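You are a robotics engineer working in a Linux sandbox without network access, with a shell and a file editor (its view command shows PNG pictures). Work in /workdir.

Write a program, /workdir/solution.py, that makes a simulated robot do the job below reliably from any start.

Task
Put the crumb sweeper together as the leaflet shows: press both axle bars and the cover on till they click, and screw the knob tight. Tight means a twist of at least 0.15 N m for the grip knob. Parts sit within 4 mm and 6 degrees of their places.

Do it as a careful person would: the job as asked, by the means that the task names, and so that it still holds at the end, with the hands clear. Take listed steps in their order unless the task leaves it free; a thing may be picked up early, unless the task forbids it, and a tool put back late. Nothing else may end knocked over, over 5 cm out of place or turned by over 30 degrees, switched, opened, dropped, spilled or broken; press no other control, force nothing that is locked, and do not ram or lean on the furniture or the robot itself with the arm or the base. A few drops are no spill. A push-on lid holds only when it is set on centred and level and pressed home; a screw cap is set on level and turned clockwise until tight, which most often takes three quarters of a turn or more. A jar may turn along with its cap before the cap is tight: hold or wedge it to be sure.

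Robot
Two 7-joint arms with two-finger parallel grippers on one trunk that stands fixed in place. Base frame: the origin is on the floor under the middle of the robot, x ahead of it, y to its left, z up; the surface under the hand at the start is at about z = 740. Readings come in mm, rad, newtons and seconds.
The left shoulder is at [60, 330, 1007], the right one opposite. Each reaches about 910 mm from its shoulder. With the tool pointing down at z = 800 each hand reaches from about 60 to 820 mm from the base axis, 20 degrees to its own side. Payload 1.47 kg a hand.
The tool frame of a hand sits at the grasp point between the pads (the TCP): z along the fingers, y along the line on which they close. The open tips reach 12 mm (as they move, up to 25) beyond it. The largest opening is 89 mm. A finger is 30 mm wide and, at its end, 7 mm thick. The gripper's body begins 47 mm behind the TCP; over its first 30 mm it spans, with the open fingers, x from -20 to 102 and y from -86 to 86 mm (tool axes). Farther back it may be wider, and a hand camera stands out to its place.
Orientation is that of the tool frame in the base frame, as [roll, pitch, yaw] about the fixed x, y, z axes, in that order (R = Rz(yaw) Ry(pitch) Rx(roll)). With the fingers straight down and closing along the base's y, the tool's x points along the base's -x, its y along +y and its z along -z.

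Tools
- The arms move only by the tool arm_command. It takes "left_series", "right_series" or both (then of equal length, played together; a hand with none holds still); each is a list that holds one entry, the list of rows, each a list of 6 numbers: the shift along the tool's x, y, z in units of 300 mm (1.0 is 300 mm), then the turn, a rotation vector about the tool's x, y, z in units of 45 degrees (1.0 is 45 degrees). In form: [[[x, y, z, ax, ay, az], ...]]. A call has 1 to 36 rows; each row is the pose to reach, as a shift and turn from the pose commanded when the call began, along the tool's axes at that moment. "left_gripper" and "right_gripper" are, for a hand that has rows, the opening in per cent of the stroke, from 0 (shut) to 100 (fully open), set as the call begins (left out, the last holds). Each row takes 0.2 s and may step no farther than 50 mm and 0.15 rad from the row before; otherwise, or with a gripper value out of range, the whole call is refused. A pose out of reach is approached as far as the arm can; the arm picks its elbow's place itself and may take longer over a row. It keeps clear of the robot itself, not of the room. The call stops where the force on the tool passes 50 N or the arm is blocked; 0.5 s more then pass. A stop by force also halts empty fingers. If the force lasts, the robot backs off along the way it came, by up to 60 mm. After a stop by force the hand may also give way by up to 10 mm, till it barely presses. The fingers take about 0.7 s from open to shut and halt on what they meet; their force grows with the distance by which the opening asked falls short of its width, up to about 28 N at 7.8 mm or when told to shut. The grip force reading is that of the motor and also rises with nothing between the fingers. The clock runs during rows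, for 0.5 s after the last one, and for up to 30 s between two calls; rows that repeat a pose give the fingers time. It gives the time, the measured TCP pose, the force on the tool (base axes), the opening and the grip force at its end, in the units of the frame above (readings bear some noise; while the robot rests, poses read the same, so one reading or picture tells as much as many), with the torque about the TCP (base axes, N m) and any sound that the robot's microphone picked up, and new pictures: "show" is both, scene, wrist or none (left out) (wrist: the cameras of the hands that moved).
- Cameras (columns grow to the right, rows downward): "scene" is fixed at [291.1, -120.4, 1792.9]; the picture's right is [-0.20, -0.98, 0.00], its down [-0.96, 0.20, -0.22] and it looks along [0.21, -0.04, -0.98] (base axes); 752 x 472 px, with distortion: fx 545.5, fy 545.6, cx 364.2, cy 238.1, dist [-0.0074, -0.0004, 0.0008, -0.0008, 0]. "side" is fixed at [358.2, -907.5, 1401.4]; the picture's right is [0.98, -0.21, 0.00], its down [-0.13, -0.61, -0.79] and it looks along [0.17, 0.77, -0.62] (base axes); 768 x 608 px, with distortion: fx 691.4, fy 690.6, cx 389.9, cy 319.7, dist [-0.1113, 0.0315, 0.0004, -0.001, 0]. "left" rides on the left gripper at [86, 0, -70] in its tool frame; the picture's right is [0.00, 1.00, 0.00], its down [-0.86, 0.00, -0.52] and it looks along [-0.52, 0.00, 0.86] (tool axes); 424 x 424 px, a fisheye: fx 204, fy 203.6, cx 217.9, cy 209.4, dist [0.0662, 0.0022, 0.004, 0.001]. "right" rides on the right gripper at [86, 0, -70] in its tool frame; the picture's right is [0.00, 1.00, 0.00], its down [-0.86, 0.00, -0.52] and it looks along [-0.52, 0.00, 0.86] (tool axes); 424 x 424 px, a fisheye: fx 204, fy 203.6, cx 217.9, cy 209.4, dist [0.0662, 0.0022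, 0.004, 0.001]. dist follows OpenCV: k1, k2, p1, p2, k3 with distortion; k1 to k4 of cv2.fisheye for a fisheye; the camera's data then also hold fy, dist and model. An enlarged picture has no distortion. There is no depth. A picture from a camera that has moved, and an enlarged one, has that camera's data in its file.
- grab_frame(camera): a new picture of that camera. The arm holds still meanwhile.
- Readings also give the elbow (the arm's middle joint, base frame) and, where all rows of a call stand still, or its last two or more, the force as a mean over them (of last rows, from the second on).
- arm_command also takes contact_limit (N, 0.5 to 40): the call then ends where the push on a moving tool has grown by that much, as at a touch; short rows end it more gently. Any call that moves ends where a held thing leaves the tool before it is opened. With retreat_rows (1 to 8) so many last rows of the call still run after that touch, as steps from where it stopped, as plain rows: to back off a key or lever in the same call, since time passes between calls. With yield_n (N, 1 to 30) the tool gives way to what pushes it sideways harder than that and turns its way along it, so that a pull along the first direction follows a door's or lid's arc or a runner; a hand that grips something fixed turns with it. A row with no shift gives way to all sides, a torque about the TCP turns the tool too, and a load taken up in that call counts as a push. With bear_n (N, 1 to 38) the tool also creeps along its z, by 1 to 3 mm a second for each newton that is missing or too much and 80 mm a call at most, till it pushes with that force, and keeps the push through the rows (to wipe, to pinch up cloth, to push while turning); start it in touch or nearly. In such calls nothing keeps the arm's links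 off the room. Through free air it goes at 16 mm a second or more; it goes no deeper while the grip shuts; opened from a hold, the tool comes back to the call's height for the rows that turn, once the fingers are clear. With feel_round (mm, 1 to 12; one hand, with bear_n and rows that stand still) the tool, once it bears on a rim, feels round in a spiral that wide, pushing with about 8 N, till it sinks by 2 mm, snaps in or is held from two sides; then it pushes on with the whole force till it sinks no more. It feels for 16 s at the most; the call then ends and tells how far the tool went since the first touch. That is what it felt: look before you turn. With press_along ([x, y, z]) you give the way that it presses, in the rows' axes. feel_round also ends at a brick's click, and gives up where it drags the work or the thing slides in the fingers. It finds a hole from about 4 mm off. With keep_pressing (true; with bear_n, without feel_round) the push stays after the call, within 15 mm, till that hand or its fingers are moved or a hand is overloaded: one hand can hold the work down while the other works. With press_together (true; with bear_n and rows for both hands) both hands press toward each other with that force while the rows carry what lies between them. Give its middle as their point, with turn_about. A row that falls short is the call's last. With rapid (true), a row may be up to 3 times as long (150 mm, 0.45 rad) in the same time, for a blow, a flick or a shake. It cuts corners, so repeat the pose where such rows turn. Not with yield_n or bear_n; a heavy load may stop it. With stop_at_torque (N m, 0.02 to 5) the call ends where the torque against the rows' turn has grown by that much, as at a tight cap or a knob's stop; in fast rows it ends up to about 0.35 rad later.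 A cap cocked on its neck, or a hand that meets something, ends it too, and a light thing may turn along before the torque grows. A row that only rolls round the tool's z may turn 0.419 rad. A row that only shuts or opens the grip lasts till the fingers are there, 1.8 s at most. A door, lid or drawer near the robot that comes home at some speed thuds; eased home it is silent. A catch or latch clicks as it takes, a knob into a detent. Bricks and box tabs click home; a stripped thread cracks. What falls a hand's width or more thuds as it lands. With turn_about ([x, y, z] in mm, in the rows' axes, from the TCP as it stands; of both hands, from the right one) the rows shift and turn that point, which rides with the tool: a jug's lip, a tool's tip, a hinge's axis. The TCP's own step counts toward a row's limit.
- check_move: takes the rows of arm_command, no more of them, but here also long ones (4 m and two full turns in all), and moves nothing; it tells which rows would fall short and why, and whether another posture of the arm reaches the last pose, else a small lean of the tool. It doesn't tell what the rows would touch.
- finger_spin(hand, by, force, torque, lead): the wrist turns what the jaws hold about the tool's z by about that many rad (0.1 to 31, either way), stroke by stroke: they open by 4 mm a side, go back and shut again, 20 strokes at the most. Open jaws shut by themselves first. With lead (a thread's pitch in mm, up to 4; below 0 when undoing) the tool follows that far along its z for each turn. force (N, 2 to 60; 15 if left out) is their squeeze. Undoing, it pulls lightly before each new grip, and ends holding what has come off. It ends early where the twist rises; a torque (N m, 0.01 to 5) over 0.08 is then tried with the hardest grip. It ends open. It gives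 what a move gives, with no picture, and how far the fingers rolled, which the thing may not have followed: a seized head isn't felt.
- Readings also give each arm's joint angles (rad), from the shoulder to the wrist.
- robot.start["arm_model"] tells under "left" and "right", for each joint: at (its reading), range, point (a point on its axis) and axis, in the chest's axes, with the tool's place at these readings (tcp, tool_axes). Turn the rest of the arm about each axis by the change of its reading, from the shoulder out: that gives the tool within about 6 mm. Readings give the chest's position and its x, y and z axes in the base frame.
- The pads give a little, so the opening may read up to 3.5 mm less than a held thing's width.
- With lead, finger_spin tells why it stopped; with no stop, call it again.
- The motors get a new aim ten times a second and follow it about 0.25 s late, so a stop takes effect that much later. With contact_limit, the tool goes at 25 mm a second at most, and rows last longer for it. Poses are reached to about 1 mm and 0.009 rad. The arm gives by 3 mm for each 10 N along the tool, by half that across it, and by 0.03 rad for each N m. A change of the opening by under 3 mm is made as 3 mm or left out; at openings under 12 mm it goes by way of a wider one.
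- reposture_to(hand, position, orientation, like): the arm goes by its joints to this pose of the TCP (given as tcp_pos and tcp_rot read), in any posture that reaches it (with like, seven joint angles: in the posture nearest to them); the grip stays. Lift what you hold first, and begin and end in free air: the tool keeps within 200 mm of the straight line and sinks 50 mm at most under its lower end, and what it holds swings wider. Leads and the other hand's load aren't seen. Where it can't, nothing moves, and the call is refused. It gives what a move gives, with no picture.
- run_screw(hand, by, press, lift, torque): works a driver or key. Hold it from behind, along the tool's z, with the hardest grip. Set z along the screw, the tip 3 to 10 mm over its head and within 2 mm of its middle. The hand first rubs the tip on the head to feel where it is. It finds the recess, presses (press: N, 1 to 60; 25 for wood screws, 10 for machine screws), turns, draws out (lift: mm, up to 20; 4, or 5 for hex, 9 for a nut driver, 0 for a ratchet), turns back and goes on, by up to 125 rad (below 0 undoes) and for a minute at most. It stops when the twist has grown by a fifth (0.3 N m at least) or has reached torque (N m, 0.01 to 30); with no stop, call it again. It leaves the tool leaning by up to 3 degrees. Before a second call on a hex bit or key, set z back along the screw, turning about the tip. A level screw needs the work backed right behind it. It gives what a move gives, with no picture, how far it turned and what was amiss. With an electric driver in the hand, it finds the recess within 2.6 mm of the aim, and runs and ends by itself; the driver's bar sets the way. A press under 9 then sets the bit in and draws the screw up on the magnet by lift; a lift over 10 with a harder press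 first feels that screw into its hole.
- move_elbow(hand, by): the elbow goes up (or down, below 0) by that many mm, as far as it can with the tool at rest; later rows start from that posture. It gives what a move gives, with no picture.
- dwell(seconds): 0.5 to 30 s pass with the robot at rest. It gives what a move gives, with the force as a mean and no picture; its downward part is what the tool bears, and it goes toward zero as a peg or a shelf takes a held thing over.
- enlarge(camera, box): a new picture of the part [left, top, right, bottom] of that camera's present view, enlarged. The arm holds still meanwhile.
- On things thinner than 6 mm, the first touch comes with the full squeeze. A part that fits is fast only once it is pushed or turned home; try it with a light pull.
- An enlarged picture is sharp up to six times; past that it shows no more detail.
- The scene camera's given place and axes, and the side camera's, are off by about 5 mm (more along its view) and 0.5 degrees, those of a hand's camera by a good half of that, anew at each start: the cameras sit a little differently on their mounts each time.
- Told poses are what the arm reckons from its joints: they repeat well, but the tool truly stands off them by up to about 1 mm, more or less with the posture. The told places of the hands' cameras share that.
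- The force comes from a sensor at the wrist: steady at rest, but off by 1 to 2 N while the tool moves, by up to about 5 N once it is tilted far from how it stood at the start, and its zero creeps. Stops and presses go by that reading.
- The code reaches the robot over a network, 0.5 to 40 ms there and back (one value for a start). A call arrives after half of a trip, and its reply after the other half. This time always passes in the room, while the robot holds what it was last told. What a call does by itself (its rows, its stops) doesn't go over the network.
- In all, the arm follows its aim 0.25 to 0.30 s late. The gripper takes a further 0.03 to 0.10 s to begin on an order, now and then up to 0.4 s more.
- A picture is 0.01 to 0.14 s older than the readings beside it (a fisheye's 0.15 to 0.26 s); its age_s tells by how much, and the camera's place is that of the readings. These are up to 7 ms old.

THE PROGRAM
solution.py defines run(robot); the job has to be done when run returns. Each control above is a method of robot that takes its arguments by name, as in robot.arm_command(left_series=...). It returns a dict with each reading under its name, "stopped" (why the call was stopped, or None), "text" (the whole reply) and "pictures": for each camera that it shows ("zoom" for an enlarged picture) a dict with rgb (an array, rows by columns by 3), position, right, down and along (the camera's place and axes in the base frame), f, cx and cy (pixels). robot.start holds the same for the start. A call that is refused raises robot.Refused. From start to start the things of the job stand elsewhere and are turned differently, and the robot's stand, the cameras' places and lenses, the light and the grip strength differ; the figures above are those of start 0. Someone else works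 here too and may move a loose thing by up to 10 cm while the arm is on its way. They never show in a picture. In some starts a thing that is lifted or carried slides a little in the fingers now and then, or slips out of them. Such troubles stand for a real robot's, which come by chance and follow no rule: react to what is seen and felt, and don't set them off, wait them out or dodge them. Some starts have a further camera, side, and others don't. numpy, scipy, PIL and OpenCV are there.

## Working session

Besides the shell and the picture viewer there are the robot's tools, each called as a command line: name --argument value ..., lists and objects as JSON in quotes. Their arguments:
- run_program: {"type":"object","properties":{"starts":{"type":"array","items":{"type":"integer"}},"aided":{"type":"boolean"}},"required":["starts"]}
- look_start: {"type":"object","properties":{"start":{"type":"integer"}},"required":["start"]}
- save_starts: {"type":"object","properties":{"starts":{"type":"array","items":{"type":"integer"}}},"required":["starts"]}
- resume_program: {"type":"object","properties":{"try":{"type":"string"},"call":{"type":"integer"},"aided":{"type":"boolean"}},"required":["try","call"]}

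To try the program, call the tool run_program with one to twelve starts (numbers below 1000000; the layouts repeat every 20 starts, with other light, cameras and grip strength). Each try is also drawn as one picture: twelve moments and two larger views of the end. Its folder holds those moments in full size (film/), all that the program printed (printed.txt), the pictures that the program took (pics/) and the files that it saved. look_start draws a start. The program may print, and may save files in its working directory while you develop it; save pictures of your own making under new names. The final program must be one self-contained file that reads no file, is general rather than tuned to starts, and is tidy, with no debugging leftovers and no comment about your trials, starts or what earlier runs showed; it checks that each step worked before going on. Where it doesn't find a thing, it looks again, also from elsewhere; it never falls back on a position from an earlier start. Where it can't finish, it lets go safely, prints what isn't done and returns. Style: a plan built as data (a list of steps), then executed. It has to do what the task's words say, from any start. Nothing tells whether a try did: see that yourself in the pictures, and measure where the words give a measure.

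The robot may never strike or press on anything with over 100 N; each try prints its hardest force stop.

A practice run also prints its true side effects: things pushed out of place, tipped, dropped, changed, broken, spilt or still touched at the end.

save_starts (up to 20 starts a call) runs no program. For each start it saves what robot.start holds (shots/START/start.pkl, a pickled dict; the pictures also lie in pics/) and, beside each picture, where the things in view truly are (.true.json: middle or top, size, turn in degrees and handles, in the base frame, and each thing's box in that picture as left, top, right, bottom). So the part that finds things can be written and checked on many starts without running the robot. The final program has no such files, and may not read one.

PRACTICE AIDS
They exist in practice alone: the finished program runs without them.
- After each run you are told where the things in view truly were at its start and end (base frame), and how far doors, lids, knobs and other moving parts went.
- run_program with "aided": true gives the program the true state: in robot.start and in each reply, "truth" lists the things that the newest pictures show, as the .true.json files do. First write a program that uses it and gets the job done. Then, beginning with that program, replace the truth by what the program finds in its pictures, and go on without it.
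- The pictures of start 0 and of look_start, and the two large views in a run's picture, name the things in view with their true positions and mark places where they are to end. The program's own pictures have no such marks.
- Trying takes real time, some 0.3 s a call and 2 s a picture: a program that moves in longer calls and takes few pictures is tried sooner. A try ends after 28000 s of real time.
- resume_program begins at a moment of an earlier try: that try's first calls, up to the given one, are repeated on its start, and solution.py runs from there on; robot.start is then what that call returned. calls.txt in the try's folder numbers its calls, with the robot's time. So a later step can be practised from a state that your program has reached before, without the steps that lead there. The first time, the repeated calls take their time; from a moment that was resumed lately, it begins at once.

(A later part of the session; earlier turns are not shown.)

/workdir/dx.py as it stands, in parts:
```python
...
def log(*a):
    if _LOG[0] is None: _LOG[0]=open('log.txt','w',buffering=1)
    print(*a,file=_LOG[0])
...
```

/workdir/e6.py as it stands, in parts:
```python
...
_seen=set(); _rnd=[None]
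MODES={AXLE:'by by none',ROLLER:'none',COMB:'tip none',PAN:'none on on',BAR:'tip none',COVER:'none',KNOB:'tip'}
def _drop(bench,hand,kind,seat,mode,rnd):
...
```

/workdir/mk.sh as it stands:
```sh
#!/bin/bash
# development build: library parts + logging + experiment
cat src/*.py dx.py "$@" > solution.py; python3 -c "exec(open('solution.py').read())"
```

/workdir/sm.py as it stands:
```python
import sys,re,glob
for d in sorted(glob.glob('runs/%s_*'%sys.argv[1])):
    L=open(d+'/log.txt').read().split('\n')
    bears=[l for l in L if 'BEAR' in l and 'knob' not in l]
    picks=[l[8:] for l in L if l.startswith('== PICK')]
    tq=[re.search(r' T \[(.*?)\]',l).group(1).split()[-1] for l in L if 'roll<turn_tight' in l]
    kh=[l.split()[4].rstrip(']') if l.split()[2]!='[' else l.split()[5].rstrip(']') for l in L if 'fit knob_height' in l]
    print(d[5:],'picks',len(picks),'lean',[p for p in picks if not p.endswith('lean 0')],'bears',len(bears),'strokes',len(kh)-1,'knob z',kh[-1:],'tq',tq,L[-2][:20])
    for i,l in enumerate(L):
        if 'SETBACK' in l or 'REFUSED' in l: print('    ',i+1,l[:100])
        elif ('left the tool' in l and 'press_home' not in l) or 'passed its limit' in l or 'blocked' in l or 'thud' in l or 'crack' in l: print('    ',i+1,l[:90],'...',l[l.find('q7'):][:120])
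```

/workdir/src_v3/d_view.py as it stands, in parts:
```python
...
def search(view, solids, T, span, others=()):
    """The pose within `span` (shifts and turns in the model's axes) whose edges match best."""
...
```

```bash
cd /workdir && python3 sm.py 027; for s in 150 152 153 157; do grep "press_home" runs/027_start$s/log.txt | tail -8 | cut -c1-190; echo; done; grep -n "SETBACK" -B8 -A12 runs/027_start157/log.txt | cut -c1-200
```

```text
027_start150 picks 14 lean ['brush roller left lean 0.15'] bears 12 strokes 10 knob z ['48.57'] tq ['0.23', '0.25', '0.33'] END real 1210 s
027_start152 picks 13 lean ['crumb pan right lean 0.3'] bears 10 strokes 10 knob z ['47.93'] tq ['0.24', '0.22', '0.29'] END real 1128 s
027_start153 picks 11 lean [] bears 10 strokes 10 knob z ['47.90'] tq ['0.22', '0.27'] END real 1092 s
027_start157 picks 12 lean [] bears 10 strokes 10 knob z ['48.40'] tq ['0.26', '0.28'] END real 1096 s
     311 SETBACK the cover is not where it was
#279 431s hover<press_home<run r [703.20 -133.70 833.70] yaw 0.69 tilt 0.25 F [0.  0.  0.2] T [-0.02  0.   -0.02] o 0.0 q7 0.23
#280 432s hover<press_home<run r [704.00 -133.60 818.70] yaw 0.80 tilt 0.19 F [-0.2  0.1  0.2] T [-0.04 -0.02 -0.02] o 0.0 q7 0.23
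#281 433s press_home<run<run r [703.90 -133.40 807.60] yaw 0.80 tilt 0.19 F [0.1 0.  0.4] T [-0.01  0.   -0.02] o 0.0 q7 0.23
#282 434s lower<press_home<run r [703.90 -133.40 799.80] yaw 0.80 tilt 0.12 F [-0.3  0.   0.7] T [-0.04 -0.01 -0.01] o 0.0 q7 0.23 STOP row 5 (
#283 436s bear<press_home<run r [704.40 -133.20 799.80] yaw 0.80 tilt 0.19 F [-1.8 -0.5  5.8] T [-0.06  0.12  0.02] o 0.0 q7 0.22
#284 438s bear<press_home<run r [705.40 -132.80 799.50] yaw 0.80 tilt 0.27 F [-4.8 -1.5 15.3] T [-0.07  0.35 -0.01] o 0.0 q7 0.22
#285 439s bear<press_home<run r [707.00 -132.60 798.40] yaw 0.80 tilt 0.45 F [-6.8 -2.1 22.1] T [-0.1   0.45  0.01] o 0.0 q7 0.22 heard: snap
#286 441s rise<press_home<run r [703.50 -133.60 828.70] yaw 0.80 tilt 0.23 F [ 0.1 -0.1  0.3] T [-0.01  0.02 -0.01] o 0.0 q7 0.23

#248 381s hover<press_home<run r [544.70 -260.40 832.90] yaw 4.13 tilt 0.03 F [ 0.6 -0.2  0. ] T [0.04 0.08 0.01] o 0.0 q7 0.15
#249 382s hover<press_home<run r [544.30 -260.20 817.50] yaw 4.13 tilt 0.03 F [ 0.6 -0.4  0.1] T [0.07 0.08 0.  ] o 0.0 q7 0.17
#250 383s press_home<run<run r [543.80 -260.70 806.80] yaw 4.13 tilt 0.03 F [ 0.5 -0.1  0.3] T [0.02 0.07 0.01] o 0.0 q7 0.17
#251 385s lower<press_home<run r [543.80 -260.70 799.20] yaw 4.13 tilt 0.03 F [ 0.4 -0.2  0.9] T [0.03 0.11 0.01] o 0.0 q7 0.18 STOP row 5 (
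#252 386s bear<press_home<run r [544.10 -260.70 799.10] yaw 4.13 tilt 0.12 F [-1.2 -0.4  4.6] T [ 0.02  0.18 -0.01] o 0.0 q7 0.18
#253 388s bear<press_home<run r [546.50 -260.30 798.90] yaw 4.13 tilt 0.12 F [-2.4 -0.9 14.3] T [0.01 0.34 0.03] o 0.0 q7 0.18
#254 390s bear<press_home<run r [546.50 -260.50 797.90] yaw 4.18 tilt 0.15 F [-5.6 -1.4 21. ] T [0.01 0.43 0.05] o 0.0 q7 0.18 heard: snap
#255 391s rise<press_home<run r [544.10 -260.40 833.50] yaw 4.13 tilt 0.12 F [ 0.5 -0.1  0.1] T [0.03 0.06 0.  ] o 0.0 q7 0.15

#223 315s hover<press_home<run r [535.20 -55.90 833.40] yaw 5.90 tilt 0.25 F [ 0.   0.4 -0.2] T [-0.06  0.    0.01] o 0.0 q7 0.53
#224 316s hover<press_home<run r [535.10 -55.60 817.80] yaw 5.90 tilt 0.15 F [0.  0.2 0. ] T [-0.03  0.    0.01] o 0.0 q7 0.54
#225 317s press_home<run<run r [535.60 -55.70 807.10] yaw 5.90 tilt 0.25 F [-0.1  0.2  0. ] T [-0.03 -0.02  0.02] o 0.0 q7 0.55
#226 318s lower<press_home<run r [535.70 -55.70 799.80] yaw 5.90 tilt 0.15 F [-0.2  0.3  0.5] T [-0.05 -0.03  0.01] o 0.0 q7 0.55 STOP row 5 (
#227 320s bear<press_home<run r [535.90 -55.60 799.70] yaw 5.90 tilt 0.15 F [-2.  -1.1  5.6] T [-0.07  0.11  0.03] o 0.0 q7 0.55
#228 322s bear<press_home<run r [537.10 -55.00 799.50] yaw 5.90 tilt 0.25 F [-3.9 -2.6 13.8] T [-0.14  0.24  0.05] o 0.0 q7 0.55
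#229 324s bear<press_home<run r [538.90 -54.00 798.40] yaw 6.02 tilt 0.27 F [-4.1 -2.8 21.7] T [-0.12  0.29  0.05] o 0.0 q7 0.54 heard: snap
#230 325s rise<press_home<run r [535.50 -56.10 831.20] yaw 5.90 tilt 0.12 F [-0.1  0.1 -0.1] T [-0.02 -0.02  0.  ] o 0.0 q7 0.53

#227 335s hover<press_home<run r [387.70 -77.80 834.30] yaw 89.73 tilt 0.15 F [ 0.  -0.2  0.3] T [0.03 0.02 0.02] o 0.0 q7 -0.89
#228 336s hover<press_home<run r [387.00 -77.40 819.40] yaw 89.73 tilt 0.31 F [-0.2 -0.1  0.3] T [ 0.03 -0.01  0.03] o 0.0 q7 -0.86
#229 338s press_home<run<run r [387.20 -77.30 808.60] yaw 89.73 tilt 0.24 F [-0.1  0.   0.2] T [0.   0.   0.02] o 0.0 q7 -0.84
#230 339s lower<press_home<run r [388.10 -77.00 799.80] yaw 89.73 tilt 0.24 F [-0.2 -0.5  0.6] T [0.04 0.   0.03] o 0.0 q7 -0.82 STOP row 6 (
#231 341s bear<press_home<run r [388.20 -76.70 799.60] yaw 89.73 tilt 0.03 F [0.  0.3 4. ] T [0.08 0.   0.02] o 0.0 q7 -0.82
#232 343s bear<press_home<run r [388.40 -76.60 799.40] yaw 89.73 tilt 0.03 F [-3.5 -2.6 14.1] T [0.04 0.08 0.01] o 0.0 q7 -0.81
#233 344s bear<press_home<run r [389.70 -75.90 798.60] yaw 89.73 tilt 0.21 F [-5.2 -3.  22.3] T [-0.02  0.12  0.  ] o 0.0 q7 -0.81 heard: snap
#234 346s rise<press_home<run r [387.00 -76.70 835.80] yaw 89.67 tilt 0.11 F [-0.2 -0.1  0. ] T [ 0.02 -0.01  0.02] o 0.0 q7 -0.89

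303-#200 296s bear<press_home<run r [420.00 -119.50 795.40] yaw -0.29 tilt 0.12 F [ 0.2 -0.8  4.5] T [0.   0.07 0.01] o 0.0 q7 0.60
304-#201 298s bear<press_home<run r [420.40 -119.10 795.30] yaw -0.29 tilt 0.02 F [-3.1 -2.9 13.7] T [-0.06  0.19  0.  ] o 0.0 q7 0.60
305-#202 300s bear<press_home<run r [421.60 -118.10 794.50] yaw -0.23 tilt 0.15 F [-5.5 -3.4 22.1] T [-0.08  0.29  0.04] o 0.0 q7 0.60 heard: snap
306-#203 301s rise<press_home<run r [419.20 -119.30 831.70] yaw -0.23 tilt 0.03 F [ 0.  -0.1  0. ] T [0.02 0.02 0.01] o 0.0 q7 0.55
307-== PICK cover right lean 0
308-#204 304s travel<approach<pick r [633.70 -397.20 833.50] yaw -8.19 tilt 0.09 F [ 0.1 -0.1  0.1] T [0.01 0.02 0.02] o 50.8 q7 0.04
309-#205 pic right look<sight<pick
310-      fit fit_on_table [663.16 -377.43 740.16] yaw -101.35 tilt 0.01 sup 0.38 n 252
311:SETBACK the cover is not where it was
312-#206 308s rise<free_hand<run r [633.10 -397.30 862.60] yaw -8.19 tilt 0.21 F [-0.1 -0.1  0.2] T [0.02 0.   0.01] o 50.8 q7 0.04
313-== PICK cover right lean 0
314-#207 309s travel<approach<pick r [667.90 -354.50 833.90] yaw -11.52 tilt 0.36 F [ 0.  -0.1  0.2] T [0.01 0.01 0.02] o 50.8 q7 0.17
315-#208 pic right look<sight<pick
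316-      fit fit_on_table [671.57 -348.86 740.13] yaw -101.35 tilt 0.03 sup 0.89 n 403
317-#209 311s pick<pick<fetch r [671.90 -348.90 815.60] yaw -11.52 tilt 0.27 F [-0.1  0.   0.3] T [0.01 0.01 0.02] o 50.8 q7 0.18
318-#210 pic right look<sight<pick
319-      fit fit_on_table [671.17 -349.27 739.89] yaw -101.42 tilt 0.05 sup 0.87 n 430
320-#211 312s pick<pick<fetch r [671.10 -349.00 811.30] yaw -11.52 tilt 0.27 F [ 0.  -0.1  0.3] T [0.02 0.02 0.02] o 50.8 q7 0.18
321-#212 314s lower<grasp<pick r [671.30 -349.00 783.70] yaw -11.52 tilt 0.27 F [-0.1  0.1  0.3] T [ 0.   -0.01  0.02] o 50.8 q7 0.19
322-#213 315s grip<grasp<pick r [671.30 -349.10 783.90] yaw -11.52 tilt 0.36 F [-0.3  0.   0.2] T [ 0.04 -0.03  0.03] o 34.0 q7 0.19
323-#214 317s grasp<pick<pick r [672.00 -349.30 803.80] yaw -11.52 tilt 0.27 F [-0.1  0.  -0.7] T [ 0.01 -0.01  0.01] o 34.0 q7 0.18
```

```bash
cd /workdir && rm -rf src_v4 && cp -r src src_v4 && sed -i "s/KNOB:'tip'}/KNOB:'none'}/" e6.py && cat >> e6.py <<'E'
_mn0=move_neighbour
def move_neighbour(*a):
    r=_mn0(*a); log('NEIGHBOUR',r); return r
E
./mk.sh e6.py
```

```text
(no output)
```

run_program --starts '[16,5,7,14]' --aided true

```text
start 16: the program ran to its end; ended at 1349 s after 779 calls; force stops 2, the hardest at 50 N; side effects: none; picture: runs/028_start16/film.png
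truly, at the start (base frame, mm): sweeper chassis middle [574.0, 1.0, 754.0], turned 162.0 degrees; wheel axle middle [264.0, -39.0, 749.0], turned 41.0 degrees; brush roller middle [503.0, 110.0, 752.0], turned -86.0 degrees; crumb pan middle [436.0, 294.0, 752.0], turned -113.0 degrees; wheel axle middle [540.0, 323.0, 749.0], turned 28.0 degrees; brush roller middle [657.0, 249.0, 752.0], turned -35.0 degrees; crumb pan middle [400.0, 72.0, 752.0], turned -96.0 degrees; brush comb middle [369.0, 144.0, 751.0], turned -94.0 degrees; axle bar middle [331.0, -20.0, 745.0], turned -90.0 degrees; axle bar middle [392.0, -110.0, 745.0], turned -101.0 degrees; sweeper cover middle [556.0, -220.0, 762.0], turned 139.0 degrees; grip knob middle [358.0, -373.0, 757.0], turned 23.0 degrees
truly, at the end (base frame, mm): sweeper chassis middle [585.0, 3.0, 754.0], turned 165.0 degrees; wheel axle middle [510.0, 23.0, 749.0], turned -15.0 degrees; brush roller middle [566.0, 8.0, 752.0], turned -15.0 degrees; crumb pan middle [537.0, 16.0, 755.0], turned 164.0 degrees; wheel axle middle [660.0, -17.0, 749.0], turned -15.0 degrees; brush roller middle [603.0, -3.0, 752.0], turned 165.0 degrees; crumb pan middle [632.0, -10.0, 755.0], turned 165.0 degrees; brush comb middle [585.0, 3.0, 758.0], turned 165.0 degrees; axle bar middle [574.0, -37.0, 765.0], turned 165.0 degrees; axle bar middle [595.0, 42.0, 765.0], turned -15.0 degrees; sweeper cover middle [585.0, 3.0, 778.0], turned 165.0 degrees; grip knob middle [585.0, 3.0, 806.0], turned 57.0 degrees; white dish middle [535.0, 745.0, 748.0], turned -90.0 degrees; toothpick pot middle [330.0, 815.0, 770.0], turned -90.0 degrees; tasting cup middle [305.0, -840.0, 757.0], turned -90.0 degrees; funnel lid middle [395.0, -850.0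, 748.0], turned -90.0 degrees
put in the wheel axle: injected
put in the brush roller: the brush roller is not where it was
put in the comb: injected
put in the crumb pan: injected
put in the crumb pan: injected
put in the crumb pan: the fingers met something at the crumb pan
put in the crumb pan: the fingers met something at the crumb pan
put in the crumb pan: the fingers met something at the crumb pan
put in the axle bar: injected
press home the axle bar: the axle bar does not click
The sweeper is put together and its knob is tight.

start 5: the program ran to its end; ended at 896 s after 548 calls; force stops 0; side effects: none; picture: runs/028_start5/film.png
truly, at the start (base frame, mm): sweeper chassis middle [540.0, -150.0, 754.0], turned -90.0 degrees; wheel axle middle [425.0, -53.0, 749.0], turned -162.0 degrees; brush roller middle [412.0, -196.0, 752.0], turned -28.0 degrees; crumb pan middle [662.0, 58.0, 752.0], turned 103.0 degrees; wheel axle middle [616.0, 157.0, 749.0], turned -86.0 degrees; brush roller middle [368.0, 63.0, 752.0], turned 67.0 degrees; crumb pan middle [590.0, 36.0, 752.0], turned 6.0 degrees; brush comb middle [410.0, 176.0, 751.0], turned -127.0 degrees; axle bar middle [654.0, -145.0, 745.0], turned -108.0 degrees; axle bar middle [499.0, 77.0, 745.0], turned 102.0 degrees; sweeper cover middle [658.0, -438.0, 762.0], turned -92.0 degrees; grip knob middle [553.0, -412.0, 757.0], turned -174.0 degrees; leaflet middle [863.0, -59.0, 873.0], turned -98.0 degrees
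truly, at the end (base frame, mm): sweeper chassis middle [548.0, -141.0, 754.0], turned -90.0 degrees; wheel axle middle [547.0, -218.0, 749.0], turned -90.0 degrees; brush roller middle [548.0, -122.0, 752.0], turned -91.0 degrees; crumb pan middle [547.0, -191.0, 755.0], turned 90.0 degrees; brush roller middle [547.0, -160.0, 752.0], turned 90.0 degrees; crumb pan middle [548.0, -92.0, 755.0], turned -90.0 degrees; brush comb middle [548.0, -141.0, 758.0], turned 90.0 degrees; axle bar middle [507.0, -141.0, 765.0], turned -90.0 degrees; axle bar middle [589.0, -141.0, 765.0], turned 90.0 degrees; sweeper cover middle [548.0, -141.0, 778.0], turned -90.0 degrees; grip knob middle [548.0, -141.0, 806.0], turned -170.0 degrees; toothpick pot middle [430.0, 715.0, 770.0], turned -90.0 degrees; soy sauce cruet middle [470.0, 800.0, 783.0], turned -90.0 degrees; white dish middle [635.0, 645.0, 748.0], turned -90.0 degrees; vinegar cruet middle [560.0, 795.0, 783.0], turned -90.0 degrees
put in the wheel axle: injected
put in the wheel axle: injected
put in the comb: injected
put in the crumb pan: injected
put in the crumb pan: injected
The sweeper is put together and its knob is tight.

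start 7: the program ran to its end; ended at 1088 s after 660 calls; force stops 0; side effects: none; picture: runs/028_start7/film.png
truly, at the start (base frame, mm): sweeper chassis middle [510.0, 27.0, 754.0], turned 180.0 degrees; wheel axle middle [386.0, 189.0, 749.0], turned -126.0 degrees; brush roller middle [593.0, 123.0, 752.0], turned -90.0 degrees; crumb pan middle [690.0, 283.0, 752.0], turned -25.0 degrees; wheel axle middle [581.0, 251.0, 749.0], turned -52.0 degrees; brush roller middle [439.0, 368.0, 752.0], turned -141.0 degrees; crumb pan middle [571.0, -81.0, 752.0], turned 45.0 degrees; brush comb middle [566.0, 378.0, 751.0], turned 53.0 degrees; axle bar middle [377.0, -17.0, 745.0], turned -89.0 degrees; axle bar middle [319.0, 10.0, 745.0], turned -90.0 degrees; sweeper cover middle [589.0, -239.0, 762.0], turned 157.0 degrees; grip knob middle [340.0, -212.0, 757.0], turned 92.0 degrees
truly, at the end (base frame, mm): sweeper chassis middle [517.0, 26.0, 754.0], turned -178.0 degrees; wheel axle middle [594.0, 29.0, 749.0], turned -178.0 degrees; brush roller middle [536.0, 26.0, 752.0], turned -178.0 degrees; crumb pan middle [467.0, 25.0, 755.0], turned -178.0 degrees; wheel axle middle [440.0, 23.0, 749.0], turned -178.0 degrees; brush roller middle [497.0, 26.0, 752.0], turned -178.0 degrees; crumb pan middle [567.0, 27.0, 755.0], turned 2.0 degrees; brush comb middle [517.0, 25.0, 758.0], turned 2.0 degrees; axle bar middle [518.0, -15.0, 765.0], turned 2.0 degrees; axle bar middle [516.0, 67.0, 765.0], turned -178.0 degrees; sweeper cover middle [517.0, 26.0, 778.0], turned -178.0 degrees; grip knob middle [517.0, 26.0, 806.0], turned 148.0 degrees; tasting cup middle [355.0, -790.0, 757.0], turned -90.0 degrees; funnel lid middle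 [445.0, -800.0, 748.0], turned -90.0 degrees; filter disc middle [540.0, -805.0, 767.0], turned -90.0 degrees; tasting cup middle [355.0, -865.0, 757.0], turned -90.0 degrees
put in the wheel axle: injected
put in the wheel axle: injected
put in the comb: injected
put in the crumb pan: injected
put in the crumb pan: injected
put in the axle bar: injected
press home the axle bar: the axle bar does not click
put in the axle bar: the axle bar is not where it was
The sweeper is put together and its knob is tight.

start 14: the program ran to its end; ended at 911 s after 542 calls; force stops 0; side effects: none; picture: runs/028_start14/film.png
truly, at the start (base frame, mm): sweeper chassis middle [540.0, -150.0, 754.0], turned -90.0 degrees; wheel axle middle [506.0, 34.0, 749.0], turned -35.0 degrees; brush roller middle [595.0, 125.0, 752.0], turned -93.0 degrees; crumb pan middle [605.0, 219.0, 752.0], turned 137.0 degrees; wheel axle middle [400.0, -37.0, 749.0], turned 101.0 degrees; brush roller middle [434.0, 141.0, 752.0], turned -166.0 degrees; crumb pan middle [602.0, 29.0, 752.0], turned 81.0 degrees; brush comb middle [401.0, -89.0, 751.0], turned -70.0 degrees; axle bar middle [404.0, -218.0, 745.0], turned 142.0 degrees; axle bar middle [653.0, -216.0, 745.0], turned 118.0 degrees; sweeper cover middle [568.0, -459.0, 762.0], turned -4.0 degrees; grip knob middle [480.0, -334.0, 757.0], turned 33.0 degrees
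truly, at the end (base frame, mm): sweeper chassis middle [550.0, -153.0, 754.0], turned -92.0 degrees; crumb pan middle [547.0, -202.0, 755.0], turned 88.0 degrees; axle bar middle [509.0, -152.0, 765.0], turned -92.0 degrees; axle bar middle [591.0, -155.0, 765.0], turned -92.0 degrees; sweeper cover middle [550.0, -153.0, 778.0], turned 88.0 degrees; grip knob middle [550.0, -153.0, 806.0], turned 32.0 degrees; white dish middle [635.0, 645.0, 748.0], turned -90.0 degrees
put in the wheel axle: injected
put in the wheel axle: the wheel axle is not where it was
put in the crumb pan: injected
put in the crumb pan: injected
put in the crumb pan: the fingers have missed the crumb pan
put in the axle bar: injected
The sweeper is put together and its knob is tight.
```

```bash
cd /workdir; python3 sm.py 028; grep -n "STRAY\|DROPPED\|SETBACK\|PUSHED\|NEIGH\|SHORT\|passed its\|blocked" runs/028_start16/log.txt | cut -c1-210
```

```text
028_start14 picks 16 lean [] bears 10 strokes 10 knob z ['47.65'] tq ['0.24', '0.26'] END real 1486 s
     54 SETBACK injected
     143 SETBACK the wheel axle is not where it was
     284 SETBACK injected
     362 SETBACK injected
     379 SETBACK the fingers have missed the crumb pan
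     494 SETBACK injected
028_start16 picks 27 lean [] bears 11 strokes 10 knob z ['48.16'] tq ['0.26'] END real 2130 s
     56 SETBACK injected
     175 SETBACK the brush roller is not where it was
     224 SETBACK injected
     283 SETBACK injected
     363 SETBACK injected
     395 SETBACK the fingers met something at the crumb pan
     423 SETBACK the fingers met something at the crumb pan
     451 SETBACK the fingers met something at the crumb pan
     593 SETBACK injected
     684 #496 890s bear<press_home<run r [564.60 -34.70 794.20] yaw -17.82 tilt 0.42 F [-0.7 -0.7   ... q7 0.57 STOP row 3 (the force on the tool passed its limit at 50 N (the readings are from after the stop); the commanded
     685 #497 891s bear<press_home<run r [568.50 -32.30 794.20] yaw -17.70 tilt 0.90 F [ 0.  -0.7   ... q7 0.57 STOP row 4 (the force on the tool passed its limit at 50 N (the readings are from after the stop); the commanded
     687 SETBACK the axle bar does not click
028_start5 picks 17 lean [] bears 10 strokes 10 knob z ['47.96'] tq ['0.24', '0.26'] END real 1482 s
     23 SETBACK injected
     102 SETBACK injected
     243 SETBACK injected
     335 SETBACK injected
     410 SETBACK injected
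028_start7 picks 22 lean [] bears 12 strokes 10 knob z ['48.28'] tq ['0.26'] END real 1858 s
     23 SETBACK injected
     83 SETBACK injected
     227 SETBACK injected
     283 SETBACK injected
     362 SETBACK injected
     438 SETBACK injected
     534 SETBACK the axle bar does not click
     621 SETBACK the axle bar is not where it was
55:DROPPED wheel axle by
56:SETBACK injected
68:STRAY wheel axle ('up', '[589.38 -60.81 749.06] yaw 161.56 tilt 4.10', 'room 0') truth ([591.0, -63.0, 749.0], 22)
73:PUSHED True
83:STRAY wheel axle ('up', '[668.06 -100.72 747.23] yaw 144.57 tilt 1.74', 'room 0') truth ([670.0, -101.0, 749.0], 23)
102:STRAY wheel axle ('up', '[397.62 -259.47 748.86] yaw -179.68 tilt 0.01', 'room 49') truth ([399.0, -260.0, 749.0], 23)
175:SETBACK the brush roller is not where it was
223:DROPPED comb tip
224:SETBACK injected
236:STRAY comb ('up', '[475.14 143.85 751.08] yaw -176.36 tilt 0.01', 'room 53') truth ([475.0, 144.0, 751.0], 0)
282:DROPPED crumb pan on
283:SETBACK injected
296:STRAY crumb pan ('up', '[621.67 -18.98 766.38] yaw -102.26 tilt 19.01', 'room 0') truth ([622.0, -20.0, 767.0], 21)
316:STRAY crumb pan ('up', '[501.16 140.89 751.62] yaw 180.00 tilt 0.01', 'room 53') truth ([501.0, 140.0, 752.0], 0)
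362:DROPPED crumb pan on
363:SETBACK injected
376:STRAY crumb pan ('rolled0', '[447.69 28.73 753.28] yaw -89.19 tilt 0.03', 'room 12') truth ([449.0, 29.0, 753.0], 90)
395:SETBACK the fingers met something at the crumb pan
404:STRAY crumb pan ('rolled0', '[460.83 -299.29 753.32] yaw -179.81 tilt 0.03', 'room 46') truth ([462.0, -301.0, 753.0], 90)
423:SETBACK the fingers met something at the crumb pan
432:STRAY crumb pan ('rolled0', '[460.61 -299.19 753.31] yaw -179.95 tilt 0.01', 'room 46') truth ([461.0, -300.0, 753.0], 90)
451:SETBACK the fingers met something at the crumb pan
460:STRAY crumb pan ('rolled0', '[460.22 -299.56 753.32] yaw 0.19 tilt 0.01', 'room 47') truth ([461.0, -301.0, 753.0], 90)
494:STRAY crumb pan ('rolled1', '[460.33 -299.67 751.89] yaw -0.06 tilt 0.02', 'room 46') truth ([461.0, -300.0, 752.0], 180)
545:STRAY crumb pan ('up', '[462.14 -295.07 751.71] yaw -179.13 tilt 0.02', 'room 37') truth ([463.0, -296.0, 752.0], 0)
592:DROPPED axle bar tip
593:SETBACK injected
608:STRAY axle bar ('rolled0', '[403.05 54.34 744.59] yaw 40.75 tilt 0.02', 'room 41') truth ([405.0, 54.0, 745.0], 90)
644:STRAY axle bar ('up', '[408.44 51.33 744.56] yaw -135.37 tilt 0.01', 'room 41') truth ([410.0, 51.0, 745.0], 180)
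684:#496 890s bear<press_home<run r [564.60 -34.70 794.20] yaw -17.82 tilt 0.42 F [-0.7 -0.7  3.1] T [-0.1   0.02 -0.02] o 0.0 q7 0.57 STOP row 3 (the force on the tool passed its limit at 50 N (the readings ar
685:#497 891s bear<press_home<run r [568.50 -32.30 794.20] yaw -17.70 tilt 0.90 F [ 0.  -0.7  1.7] T [-0.05  0.12  0.02] o 0.0 q7 0.57 STOP row 4 (the force on the tool passed its limit at 50 N (the readings ar
687:SETBACK the axle bar does not click
700:STRAY axle bar ('rolled0', '[567.09 -34.71 764.07] yaw -17.59 tilt 1.22', 'room 0') truth ([568.0, -35.0, 765.0], 180)
717:STRAY axle bar ('up', '[361.27 99.79 744.60] yaw 135.24 tilt 0.01', 'room 51') truth ([362.0, 99.0, 745.0], 180)
764:STRAY axle bar ('up', '[639.38 274.72 744.60] yaw 179.05 tilt 0.00', 'room 199') truth ([640.0, 275.0, 745.0], 0)
```

```bash
cd /workdir && sed -n '376,396p;412,424p;460,494p;678,687p' runs/028_start16/log.txt | cut -c1-190
```

```text
STRAY crumb pan ('rolled0', '[447.69 28.73 753.28] yaw -89.19 tilt 0.03', 'room 12') truth ([449.0, 29.0, 753.0], 90)
#257 457s travel<approach<take_up r [448.00 29.30 827.20] yaw 90.81 tilt 0.15 F [-0.2  0.6 -0.4] T [-0.09 -0.02  0.01] o 32.5 q7 -0.74
#258 458s take_up<recover<fetch r [447.60 29.30 805.10] yaw 90.81 tilt 0.15 F [-0.3  0.4 -0.1] T [-0.07 -0.05  0.01] o 32.5 q7 -0.73
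#259 460s lower<grasp<take_up r [447.50 29.40 777.90] yaw 90.81 tilt 0.15 F [-0.2  0.3 -0.3] T [-0.05 -0.04  0.  ] o 32.5 q7 -0.72
#260 461s grip<grasp<take_up r [447.40 29.40 778.00] yaw 90.81 tilt 0.15 F [-0.3  0.3 -0.1] T [-0.05 -0.03  0.  ] o 24.0 q7 -0.72
#261 462s grasp<take_up<recover r [447.70 29.30 797.70] yaw 90.81 tilt 0.15 F [ 0.3  0.3 -0.7] T [-0.04  0.04  0.01] o 24.0 q7 -0.73
#262 470s travel<convey<set_down r [460.10 -300.10 803.40] yaw 0.11 tilt 0.30 F [-0.2  0.3 -0.5] T [-0.06 -0.03  0.  ] o 24.0 q7 0.07
#263 472s lower<set_down<set_aside r [461.20 -300.10 778.30] yaw 0.11 tilt 0.30 F [-0.1  0.2 -0.1] T [-0.04 -0.03  0.  ] o 24.0 q7 0.05 STOP row 12 
#264 474s grip<release<set_down r [460.80 -299.10 778.10] yaw 0.11 tilt 0.30 F [ 0.   0.1 -0.1] T [-0.03 -0.01  0.01] o 29.6 q7 0.06
#265 475s rise<release<set_down r [460.60 -299.70 813.20] yaw 0.11 tilt 0.30 F [ 0.2  0.4 -0.3] T [-0.07  0.03  0.  ] o 29.6 q7 0.07
== PICK crumb pan right lean 0
#266 480s travel<approach<pick r [459.40 -289.30 812.20] yaw -90.13 tilt 61.77 F [-1.7  0.4  1.2] T [ 0.09 -0.17  0.15] o 80.4 q7 2.78
#267 pic right look<sight<pick
      fit fit_on_table [461.20 -299.85 753.38] yaw -179.98 tilt 0.02 sup 0.94 n 194
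#268 482s pick<pick<stand_up r [461.40 -289.20 783.30] yaw -90.13 tilt 61.77 F [-1.8  0.6  1.2] T [ 0.06 -0.18  0.16] o 77.2 q7 2.82
#269 pic right look<sight<pick
      fit fit_on_table [461.36 -299.76 753.36] yaw 179.95 tilt 0.02 sup 0.95 n 256
#270 483s pick<pick<stand_up r [461.50 -289.00 779.80] yaw -90.18 tilt 61.82 F [-1.8  0.4  1.3] T [ 0.09 -0.18  0.17] o 77.2 q7 2.83
#271 484s lower<grasp<pick r [461.90 -289.40 768.20] yaw -90.01 tilt 61.71 F [-1.7  0.7  1.6] T [ 0.11 -0.16  0.14] o 77.2 q7 2.85 STOP row 5 (
SETBACK the fingers met something at the crumb pan
#272 486s rise<free_hand<run r [461.30 -289.40 798.20] yaw -90.07 tilt 61.82 F [-1.9  0.6  1.3] T [ 0.08 -0.17  0.17] o 77.2 q7 2.80
#287 518s grip<release<set_down r [460.30 -299.50 777.20] yaw 0.00 tilt 0.12 F [ 0.   0.4 -0.4] T [-0.07  0.    0.01] o 29.6 q7 0.03
#288 519s rise<release<set_down r [460.20 -299.60 811.90] yaw 0.00 tilt 0.12 F [ 0.   0.3 -0.4] T [-0.07  0.    0.  ] o 29.6 q7 0.06
== PICK crumb pan right lean 0
#289 524s travel<approach<pick r [459.50 -289.20 812.00] yaw -89.61 tilt 61.82 F [-1.9  1.   1.1] T [ 0.02 -0.19  0.17] o 80.4 q7 2.75
#290 pic right look<sight<pick
      fit fit_on_table [461.09 -299.29 753.38] yaw -179.91 tilt 0.01 sup 0.70 n 193
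#291 526s pick<pick<stand_up r [460.90 -288.60 783.30] yaw -89.61 tilt 61.82 F [-2.   0.5  0.9] T [ 0.04 -0.19  0.18] o 77.2 q7 2.79
#292 pic right look<sight<pick
      fit fit_on_table [461.25 -299.19 753.35] yaw 179.97 tilt 0.02 sup 0.98 n 257
#293 527s pick<pick<stand_up r [460.80 -288.60 779.40] yaw -89.73 tilt 61.76 F [-1.7  0.7  1.1] T [ 0.05 -0.17  0.16] o 77.2 q7 2.80
#294 528s lower<grasp<pick r [461.60 -288.60 768.20] yaw -89.61 tilt 61.71 F [-1.8  0.5  1. ] T [ 0.03 -0.18  0.16] o 77.2 q7 2.81 STOP row 5 (
SETBACK the fingers met something at the crumb pan
#295 530s rise<free_hand<run r [461.30 -289.00 798.10] yaw -90.18 tilt 61.76 F [-1.8  0.6  1.1] T [ 0.04 -0.18  0.16] o 77.2 q7 2.77
STRAY crumb pan ('rolled0', '[460.22 -299.56 753.32] yaw 0.19 tilt 0.01', 'room 47') truth ([461.0, -301.0, 753.0], 90)
#326 591s travel<approach<take_up r [460.50 -300.10 826.40] yaw 0.17 tilt 0.09 F [ 0.2  0.4 -0.5] T [-0.08  0.02  0.01] o 32.5 q7 0.06
#327 592s take_up<recover<fetch r [460.30 -299.40 803.80] yaw 0.17 tilt 0.15 F [ 0.2  0.2 -0.3] T [-0.04  0.04  0.01] o 32.5 q7 0.01
#328 594s lower<grasp<take_up r [460.20 -299.50 776.50] yaw 0.17 tilt 0.02 F [ 0.1  0.1 -0.2] T [-0.03  0.03  0.01] o 32.5 q7 -0.06
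#329 595s grip<grasp<take_up r [460.20 -299.50 776.40] yaw 0.17 tilt 0.02 F [ 0.2  0.  -0.4] T [-0.01  0.02  0.01] o 24.0 q7 -0.06
#330 596s grasp<take_up<recover r [460.30 -300.00 796.30] yaw 0.17 tilt 0.02 F [ 0.2  0.4 -0.9] T [-0.07  0.03  0.  ] o 24.0 q7 -0.01
#331 601s travel<convey<set_down r [459.50 -300.10 801.60] yaw 0.17 tilt 0.09 F [ 0.3  0.  -0.5] T [-0.01  0.05  0.01] o 24.0 q7 0.01
#332 604s lower<set_down<set_aside r [459.90 -300.60 776.50] yaw 0.17 tilt 0.09 F [ 0.4  0.1 -0.1] T [-0.05  0.05  0.02] o 23.6 q7 -0.08 STOP row 12 
#333 605s grip<release<set_down r [459.70 -299.40 776.30] yaw 0.17 tilt 0.09 F [ 0.2  0.2 -0.5] T [-0.04  0.02  0.02] o 29.6 q7 -0.08
#334 606s rise<release<set_down r [459.80 -299.70 811.30] yaw 0.17 tilt 0.09 F [ 0.2  0.1 -0.3] T [-0.03  0.03  0.01] o 29.6 q7 0.02
== PICK crumb pan right lean 0
#335 612s travel<approach<pick r [460.20 -310.20 812.30] yaw 89.95 tilt 62.11 F [-1.4 -0.1 -3. ] T [ 0.42 -0.06 -0.18] o 79.6 q7 -1.79
#336 pic right look<sight<pick
      fit fit_on_table [461.27 -300.78 753.40] yaw 0.16 tilt 0.00 sup 0.78 n 195
#337 613s pick<pick<stand_up r [461.40 -311.10 783.70] yaw 89.95 tilt 62.11 F [-1.6 -0.3 -2.9] T [ 0.43 -0.08 -0.21] o 79.6 q7 -1.82
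#338 pic right look<sight<pick
      fit fit_on_table [461.38 -300.65 753.39] yaw 0.01 tilt 0.04 sup 0.87 n 254
#339 614s pick<pick<stand_up r [461.40 -310.90 779.40] yaw 89.95 tilt 62.11 F [-1.6  0.  -2.8] T [ 0.38 -0.08 -0.21] o 79.6 q7 -1.83
#340 616s lower<grasp<pick r [461.70 -311.30 762.50] yaw 89.78 tilt 62.11 F [-1.4 -0.5 -3. ] T [ 0.45 -0.06 -0.18] o 79.6 q7 -1.84
#341 617s grip<grasp<pick r [462.00 -311.20 762.50] yaw 89.90 tilt 62.11 F [-1.7 -1.7  0.1] T [ 0.44 -0.04 -0.19] o 70.0 q7 -1.84
#342 619s grasp<pick<pick r [461.80 -311.00 782.00] yaw 89.90 tilt 62.11 F [-1.7 -0.4 -3.2] T [ 0.46 -0.08 -0.22] o 70.0 q7 -1.82
#343 623s travel<convey<set_down r [461.10 -292.80 789.30] yaw 89.78 tilt 22.17 F [-0.2  0.5  0.1] T [-0.09 -0.04  0.  ] o 70.0 q7 -0.63
#344 626s lower<set_down<stand_up r [461.60 -293.10 765.10] yaw 89.78 tilt 22.17 F [-0.2  0.3  0.9] T [-0.07 -0.06  0.  ] o 70.0 q7 -0.56 STOP row 12 
#345 627s grip<release<set_down r [461.40 -292.10 765.30] yaw 89.78 tilt 22.17 F [-0.2  0.5  0.4] T [-0.07 -0.05  0.01] o 76.0 q7 -0.56
#346 628s rise<release<set_down r [461.20 -278.80 797.40] yaw 89.78 tilt 22.17 F [0.2 0.3 0.5] T [-0.04  0.   -0.02] o 76.0 q7 -0.63
#347 634s travel<park<use r [379.50 -519.90 1000.30] yaw -59.99 tilt 0.09 F [ 0.3  0.3 -0.5] T [-0.05  0.04  0.  ] o 76.0 q7 0.16
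#348 635s rise<park<use r [379.50 -519.80 1000.30] yaw -59.99 tilt 0.09 F [ 0.2  0.1 -0.4] T [-0.04  0.04  0.01] o 76.0 q7 0.16
#349 638s park<use<overviews r [379.80 -519.80 1000.10] yaw -60.10 tilt 0.15 F [ 0.3 -0.3 -0.3] T [0.02 0.04 0.01] o 76.0 q7 0.63
#350 pic scene overviews<find_stray<recover
#351 pic side overviews<find_stray<recover
#352 642s travel<approach<look_round r [429.20 -358.90 870.20] yaw -1.09 tilt 0.31 F [ 0.2 -0.1  0. ] T [0.   0.03 0.01] o 40.0 q7 -0.01
#353 pic right look<look_round<find_stray
#354 644s travel<approach<look_round r [432.00 -239.10 870.30] yaw -1.09 tilt 0.31 F [ 0.4  0.1 -0.2] T [-0.03  0.06  0.01] o 40.0 q7 0.26
#355 pic right look<look_round<find_stray
STRAY crumb pan ('rolled1', '[460.33 -299.67 751.89] yaw -0.06 tilt 0.02', 'room 46') truth ([461.0, -300.0, 752.0], 180)
#490 880s hover<press_home<run r [561.00 -36.60 813.60] yaw -17.82 tilt 0.15 F [ 0.2  0.3 -0.2] T [-0.05  0.03  0.  ] o 0.0 q7 0.59
#491 882s press_home<run<run r [560.50 -36.60 802.70] yaw -17.82 tilt 0.15 F [ 0.3  0.3 -0.1] T [-0.04  0.03  0.  ] o 0.0 q7 0.58
#492 884s lower<press_home<run r [560.80 -36.50 794.20] yaw -17.82 tilt 0.15 F [ 0.  -0.1  0.4] T [0.   0.01 0.  ] o 0.0 q7 0.58 STOP row 6 (
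#493 885s bear<press_home<run r [561.10 -36.30 794.20] yaw -17.82 tilt 0.15 F [-0.2 -0.5  4.6] T [-0.01  0.1   0.02] o 0.0 q7 0.58
#494 887s bear<press_home<run r [563.40 -35.40 794.10] yaw -17.82 tilt 0.39 F [-1.2 -0.7 13.4] T [0.01 0.24 0.05] o 0.0 q7 0.57
#495 889s bear<press_home<run r [563.40 -35.40 794.00] yaw -17.82 tilt 0.39 F [-5.9 -3.  22.4] T [-0.06  0.35  0.04] o 0.0 q7 0.57
#496 890s bear<press_home<run r [564.60 -34.70 794.20] yaw -17.82 tilt 0.42 F [-0.7 -0.7  3.1] T [-0.1   0.02 -0.02] o 0.0 q7 0.57 STOP row 3 (the force on the tool passed its limit at 50 N 
#497 891s bear<press_home<run r [568.50 -32.30 794.20] yaw -17.70 tilt 0.90 F [ 0.  -0.7  1.7] T [-0.05  0.12  0.02] o 0.0 q7 0.57 STOP row 4 (the force on the tool passed its limit at 50 N 
#498 892s rise<press_home<run r [568.60 -33.20 830.00] yaw -17.82 tilt 1.08 F [ 0.2  0.3 -0.2] T [-0.05  0.01  0.01] o 0.0 q7 0.60
SETBACK the axle bar does not click
```

```bash
cd /workdir && grep -h "press_home.*heard: snap" runs/01[4-9]*/log.txt runs/02*/log.txt | python3 -c "
import sys,re,collections
c=collections.Counter()
for l in sys.stdin:
    f=float(re.search(r'F \[(.*?)\]',l).group(1).split()[-1]); o=float(re.search(r' o ([\d.]+)',l).group(1))
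    c[('cover-open' if o>20 else 'shut', min((5,14,22,30,38),key=lambda q:abs(q-f)))]+=1
print(sorted(c.items()))"; grep -h "bear<press_home" runs/01[4-9]*/log.txt runs/02*/log.txt | grep -c "passed its";  grep -h "bear<press_home" runs/026_start5/log.txt | head -6 | cut -c1-200
```

```text
[(('cover-open', 5), 3), (('cover-open', 14), 1), (('cover-open', 22), 25), (('cover-open', 30), 8), (('shut', 14), 1), (('shut', 22), 68), (('shut', 30), 32)]
4
#319 546s bear<press_home<run l [501.50 -148.20 794.40] yaw -90.41 tilt 0.12 F [-0.8  0.8  5. ] T [ 0.02 -0.02  0.  ] o 0.0 q7 -0.96
#320 548s bear<press_home<run l [502.20 -148.80 794.10] yaw -90.30 tilt 0.31 F [-2.3  2.7 12.9] T [0.1  0.02 0.02] o 0.0 q7 -0.96
#321 550s bear<press_home<run l [503.80 -150.50 794.30] yaw -90.30 tilt 0.59 F [-3.7  3.2 21.6] T [0.2  0.11 0.06] o 0.0 q7 -0.96
#322 552s bear<press_home<run l [503.90 -150.60 794.20] yaw -90.30 tilt 0.64 F [-6.   6.1 30. ] T [0.34 0.2  0.03] o 0.0 q7 -0.96
#323 553s bear<press_home<run l [505.80 -152.30 794.10] yaw -90.30 tilt 0.97 F [-6.6  5.9 38.4] T [0.45 0.17 0.07] o 0.0 q7 -0.96
#444 772s bear<press_home<run r [501.00 -146.00 795.40] yaw 89.67 tilt 0.09 F [-1.5  0.   5.4] T [-0.06  0.    0.01] o 0.0 q7 -1.47
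```

```bash
cd /workdir && grep -n -B4 -A2 "bear<press_home.*passed its" runs/01[4-9]*/log.txt runs/02[0-7]*/log.txt | cut -c1-260; grep "passed its" runs/028_start16/log.txt | cut -c150-500; sed -n 496,499p runs/028_start16/calls.txt | cut -c1-300
```

```text
runs/014_start100/log.txt-412-#247 354s hover<press_home<run r [495.50 -155.80 816.90] yaw -0.69 tilt 0.18 F [ 0.1 -0.2  0. ] T [0.04 0.02 0.  ] o 40.7 q7 0.64
runs/014_start100/log.txt-413-#248 355s press_home<run<run r [495.70 -156.00 805.60] yaw -0.69 tilt 0.18 F [ 0.3 -0.6 -0.1] T [0.04 0.05 0.  ] o 40.7 q7 0.66
runs/014_start100/log.txt-414-#249 357s lower<press_home<run r [495.80 -155.70 799.70] yaw -0.69 tilt 0.15 F [-0.2 -0.9  2.4] T [ 0.03  0.   -0.03] o 40.0 q7 0.68 STOP row 5 (
runs/014_start100/log.txt-415-#250 358s bear<_bear<press_home r [496.00 -155.50 799.70] yaw -0.69 tilt 0.12 F [-0.9 -1.2  4.9] T [0.09 0.04 0.  ] o 40.0 q7 0.68
runs/014_start100/log.txt:416:#251 360s bear<_bear<press_home r [500.50 -153.30 798.60] yaw -0.57 tilt 0.15 F [ 0.1 -0.2 -0.2] T [ 0.04 -0.01  0.  ] o 40.0 q7 0.68 heard: snap stops so far: 1, the hardest at 50 N STOP row 8 (the force on the tool passed its li
runs/014_start100/log.txt-417-#252 362s rise<press_home<run r [500.00 -153.30 833.00] yaw -0.69 tilt 0.34 F [ 0.3 -0.1 -0.1] T [ 0.01  0.04 -0.01] o 40.0 q7 0.62 stops so far: 1, the hardest at 50 N
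runs/014_start100/log.txt-418-== PICK grip knob right lean 0
--
runs/019_start1/log.txt-720-#532 857s press_home<run<run l [377.80 -59.20 804.20] yaw -71.51 tilt 0.07 F [ 0.6  0.5 -0.1] T [-0.09  0.08  0.  ] o 0.0 q7 -0.05
runs/019_start1/log.txt-721-#533 859s lower<press_home<run l [378.40 -58.80 794.50] yaw -71.51 tilt 0.07 F [0.5 0.6 0.8] T [-0.08  0.09  0.  ] o 0.0 q7 -0.04 STOP row 7 (
runs/019_start1/log.txt-722-#534 860s bear<_bear<press_home l [378.80 -59.90 794.40] yaw -71.51 tilt 0.15 F [ 1.3 -0.5  3.4] T [-0.03  0.07 -0.01] o 0.0 q7 -0.03
runs/019_start1/log.txt-723-#535 862s bear<_bear<press_home l [379.20 -60.40 794.30] yaw -71.51 tilt 0.21 F [-2.5  3.5 14.2] T [0.04 0.18 0.01] o 0.0 q7 -0.03
runs/019_start1/log.txt:724:#536 863s bear<_bear<press_home l [379.40 -60.40 794.60] yaw -71.51 tilt 0.12 F [0.  1.4 3.3] T [-0.21  0.07 -0.02] o 0.0 q7 -0.04 STOP row 3 (the force on the tool passed its limit at 50 N (the readings are from after the stop); th
runs/019_start1/log.txt-725-#537 865s bear<_bear<press_home l [381.50 -63.60 794.30] yaw -71.51 tilt 0.45 F [-3.9  6.5 29.3] T [0.23 0.26 0.01] o 0.0 q7 -0.03
runs/019_start1/log.txt-726-#538 866s bear<_bear<press_home l [381.50 -63.70 794.20] yaw -71.51 tilt 0.51 F [-6.3 10.2 38.3] T [0.29 0.3  0.01] o 0.0 q7 -0.02
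rce on the tool passed its limit at 50 N (the readings are from after the stop); the commanded pose is now the measured one
rce on the tool passed its limit at 50 N (the readings are from after the stop); the commanded pose is now the measured one
496 889.6 s arm_command
497 890.9 s arm_command
498 892.3 s arm_command
499 893.4 s arm_command
```

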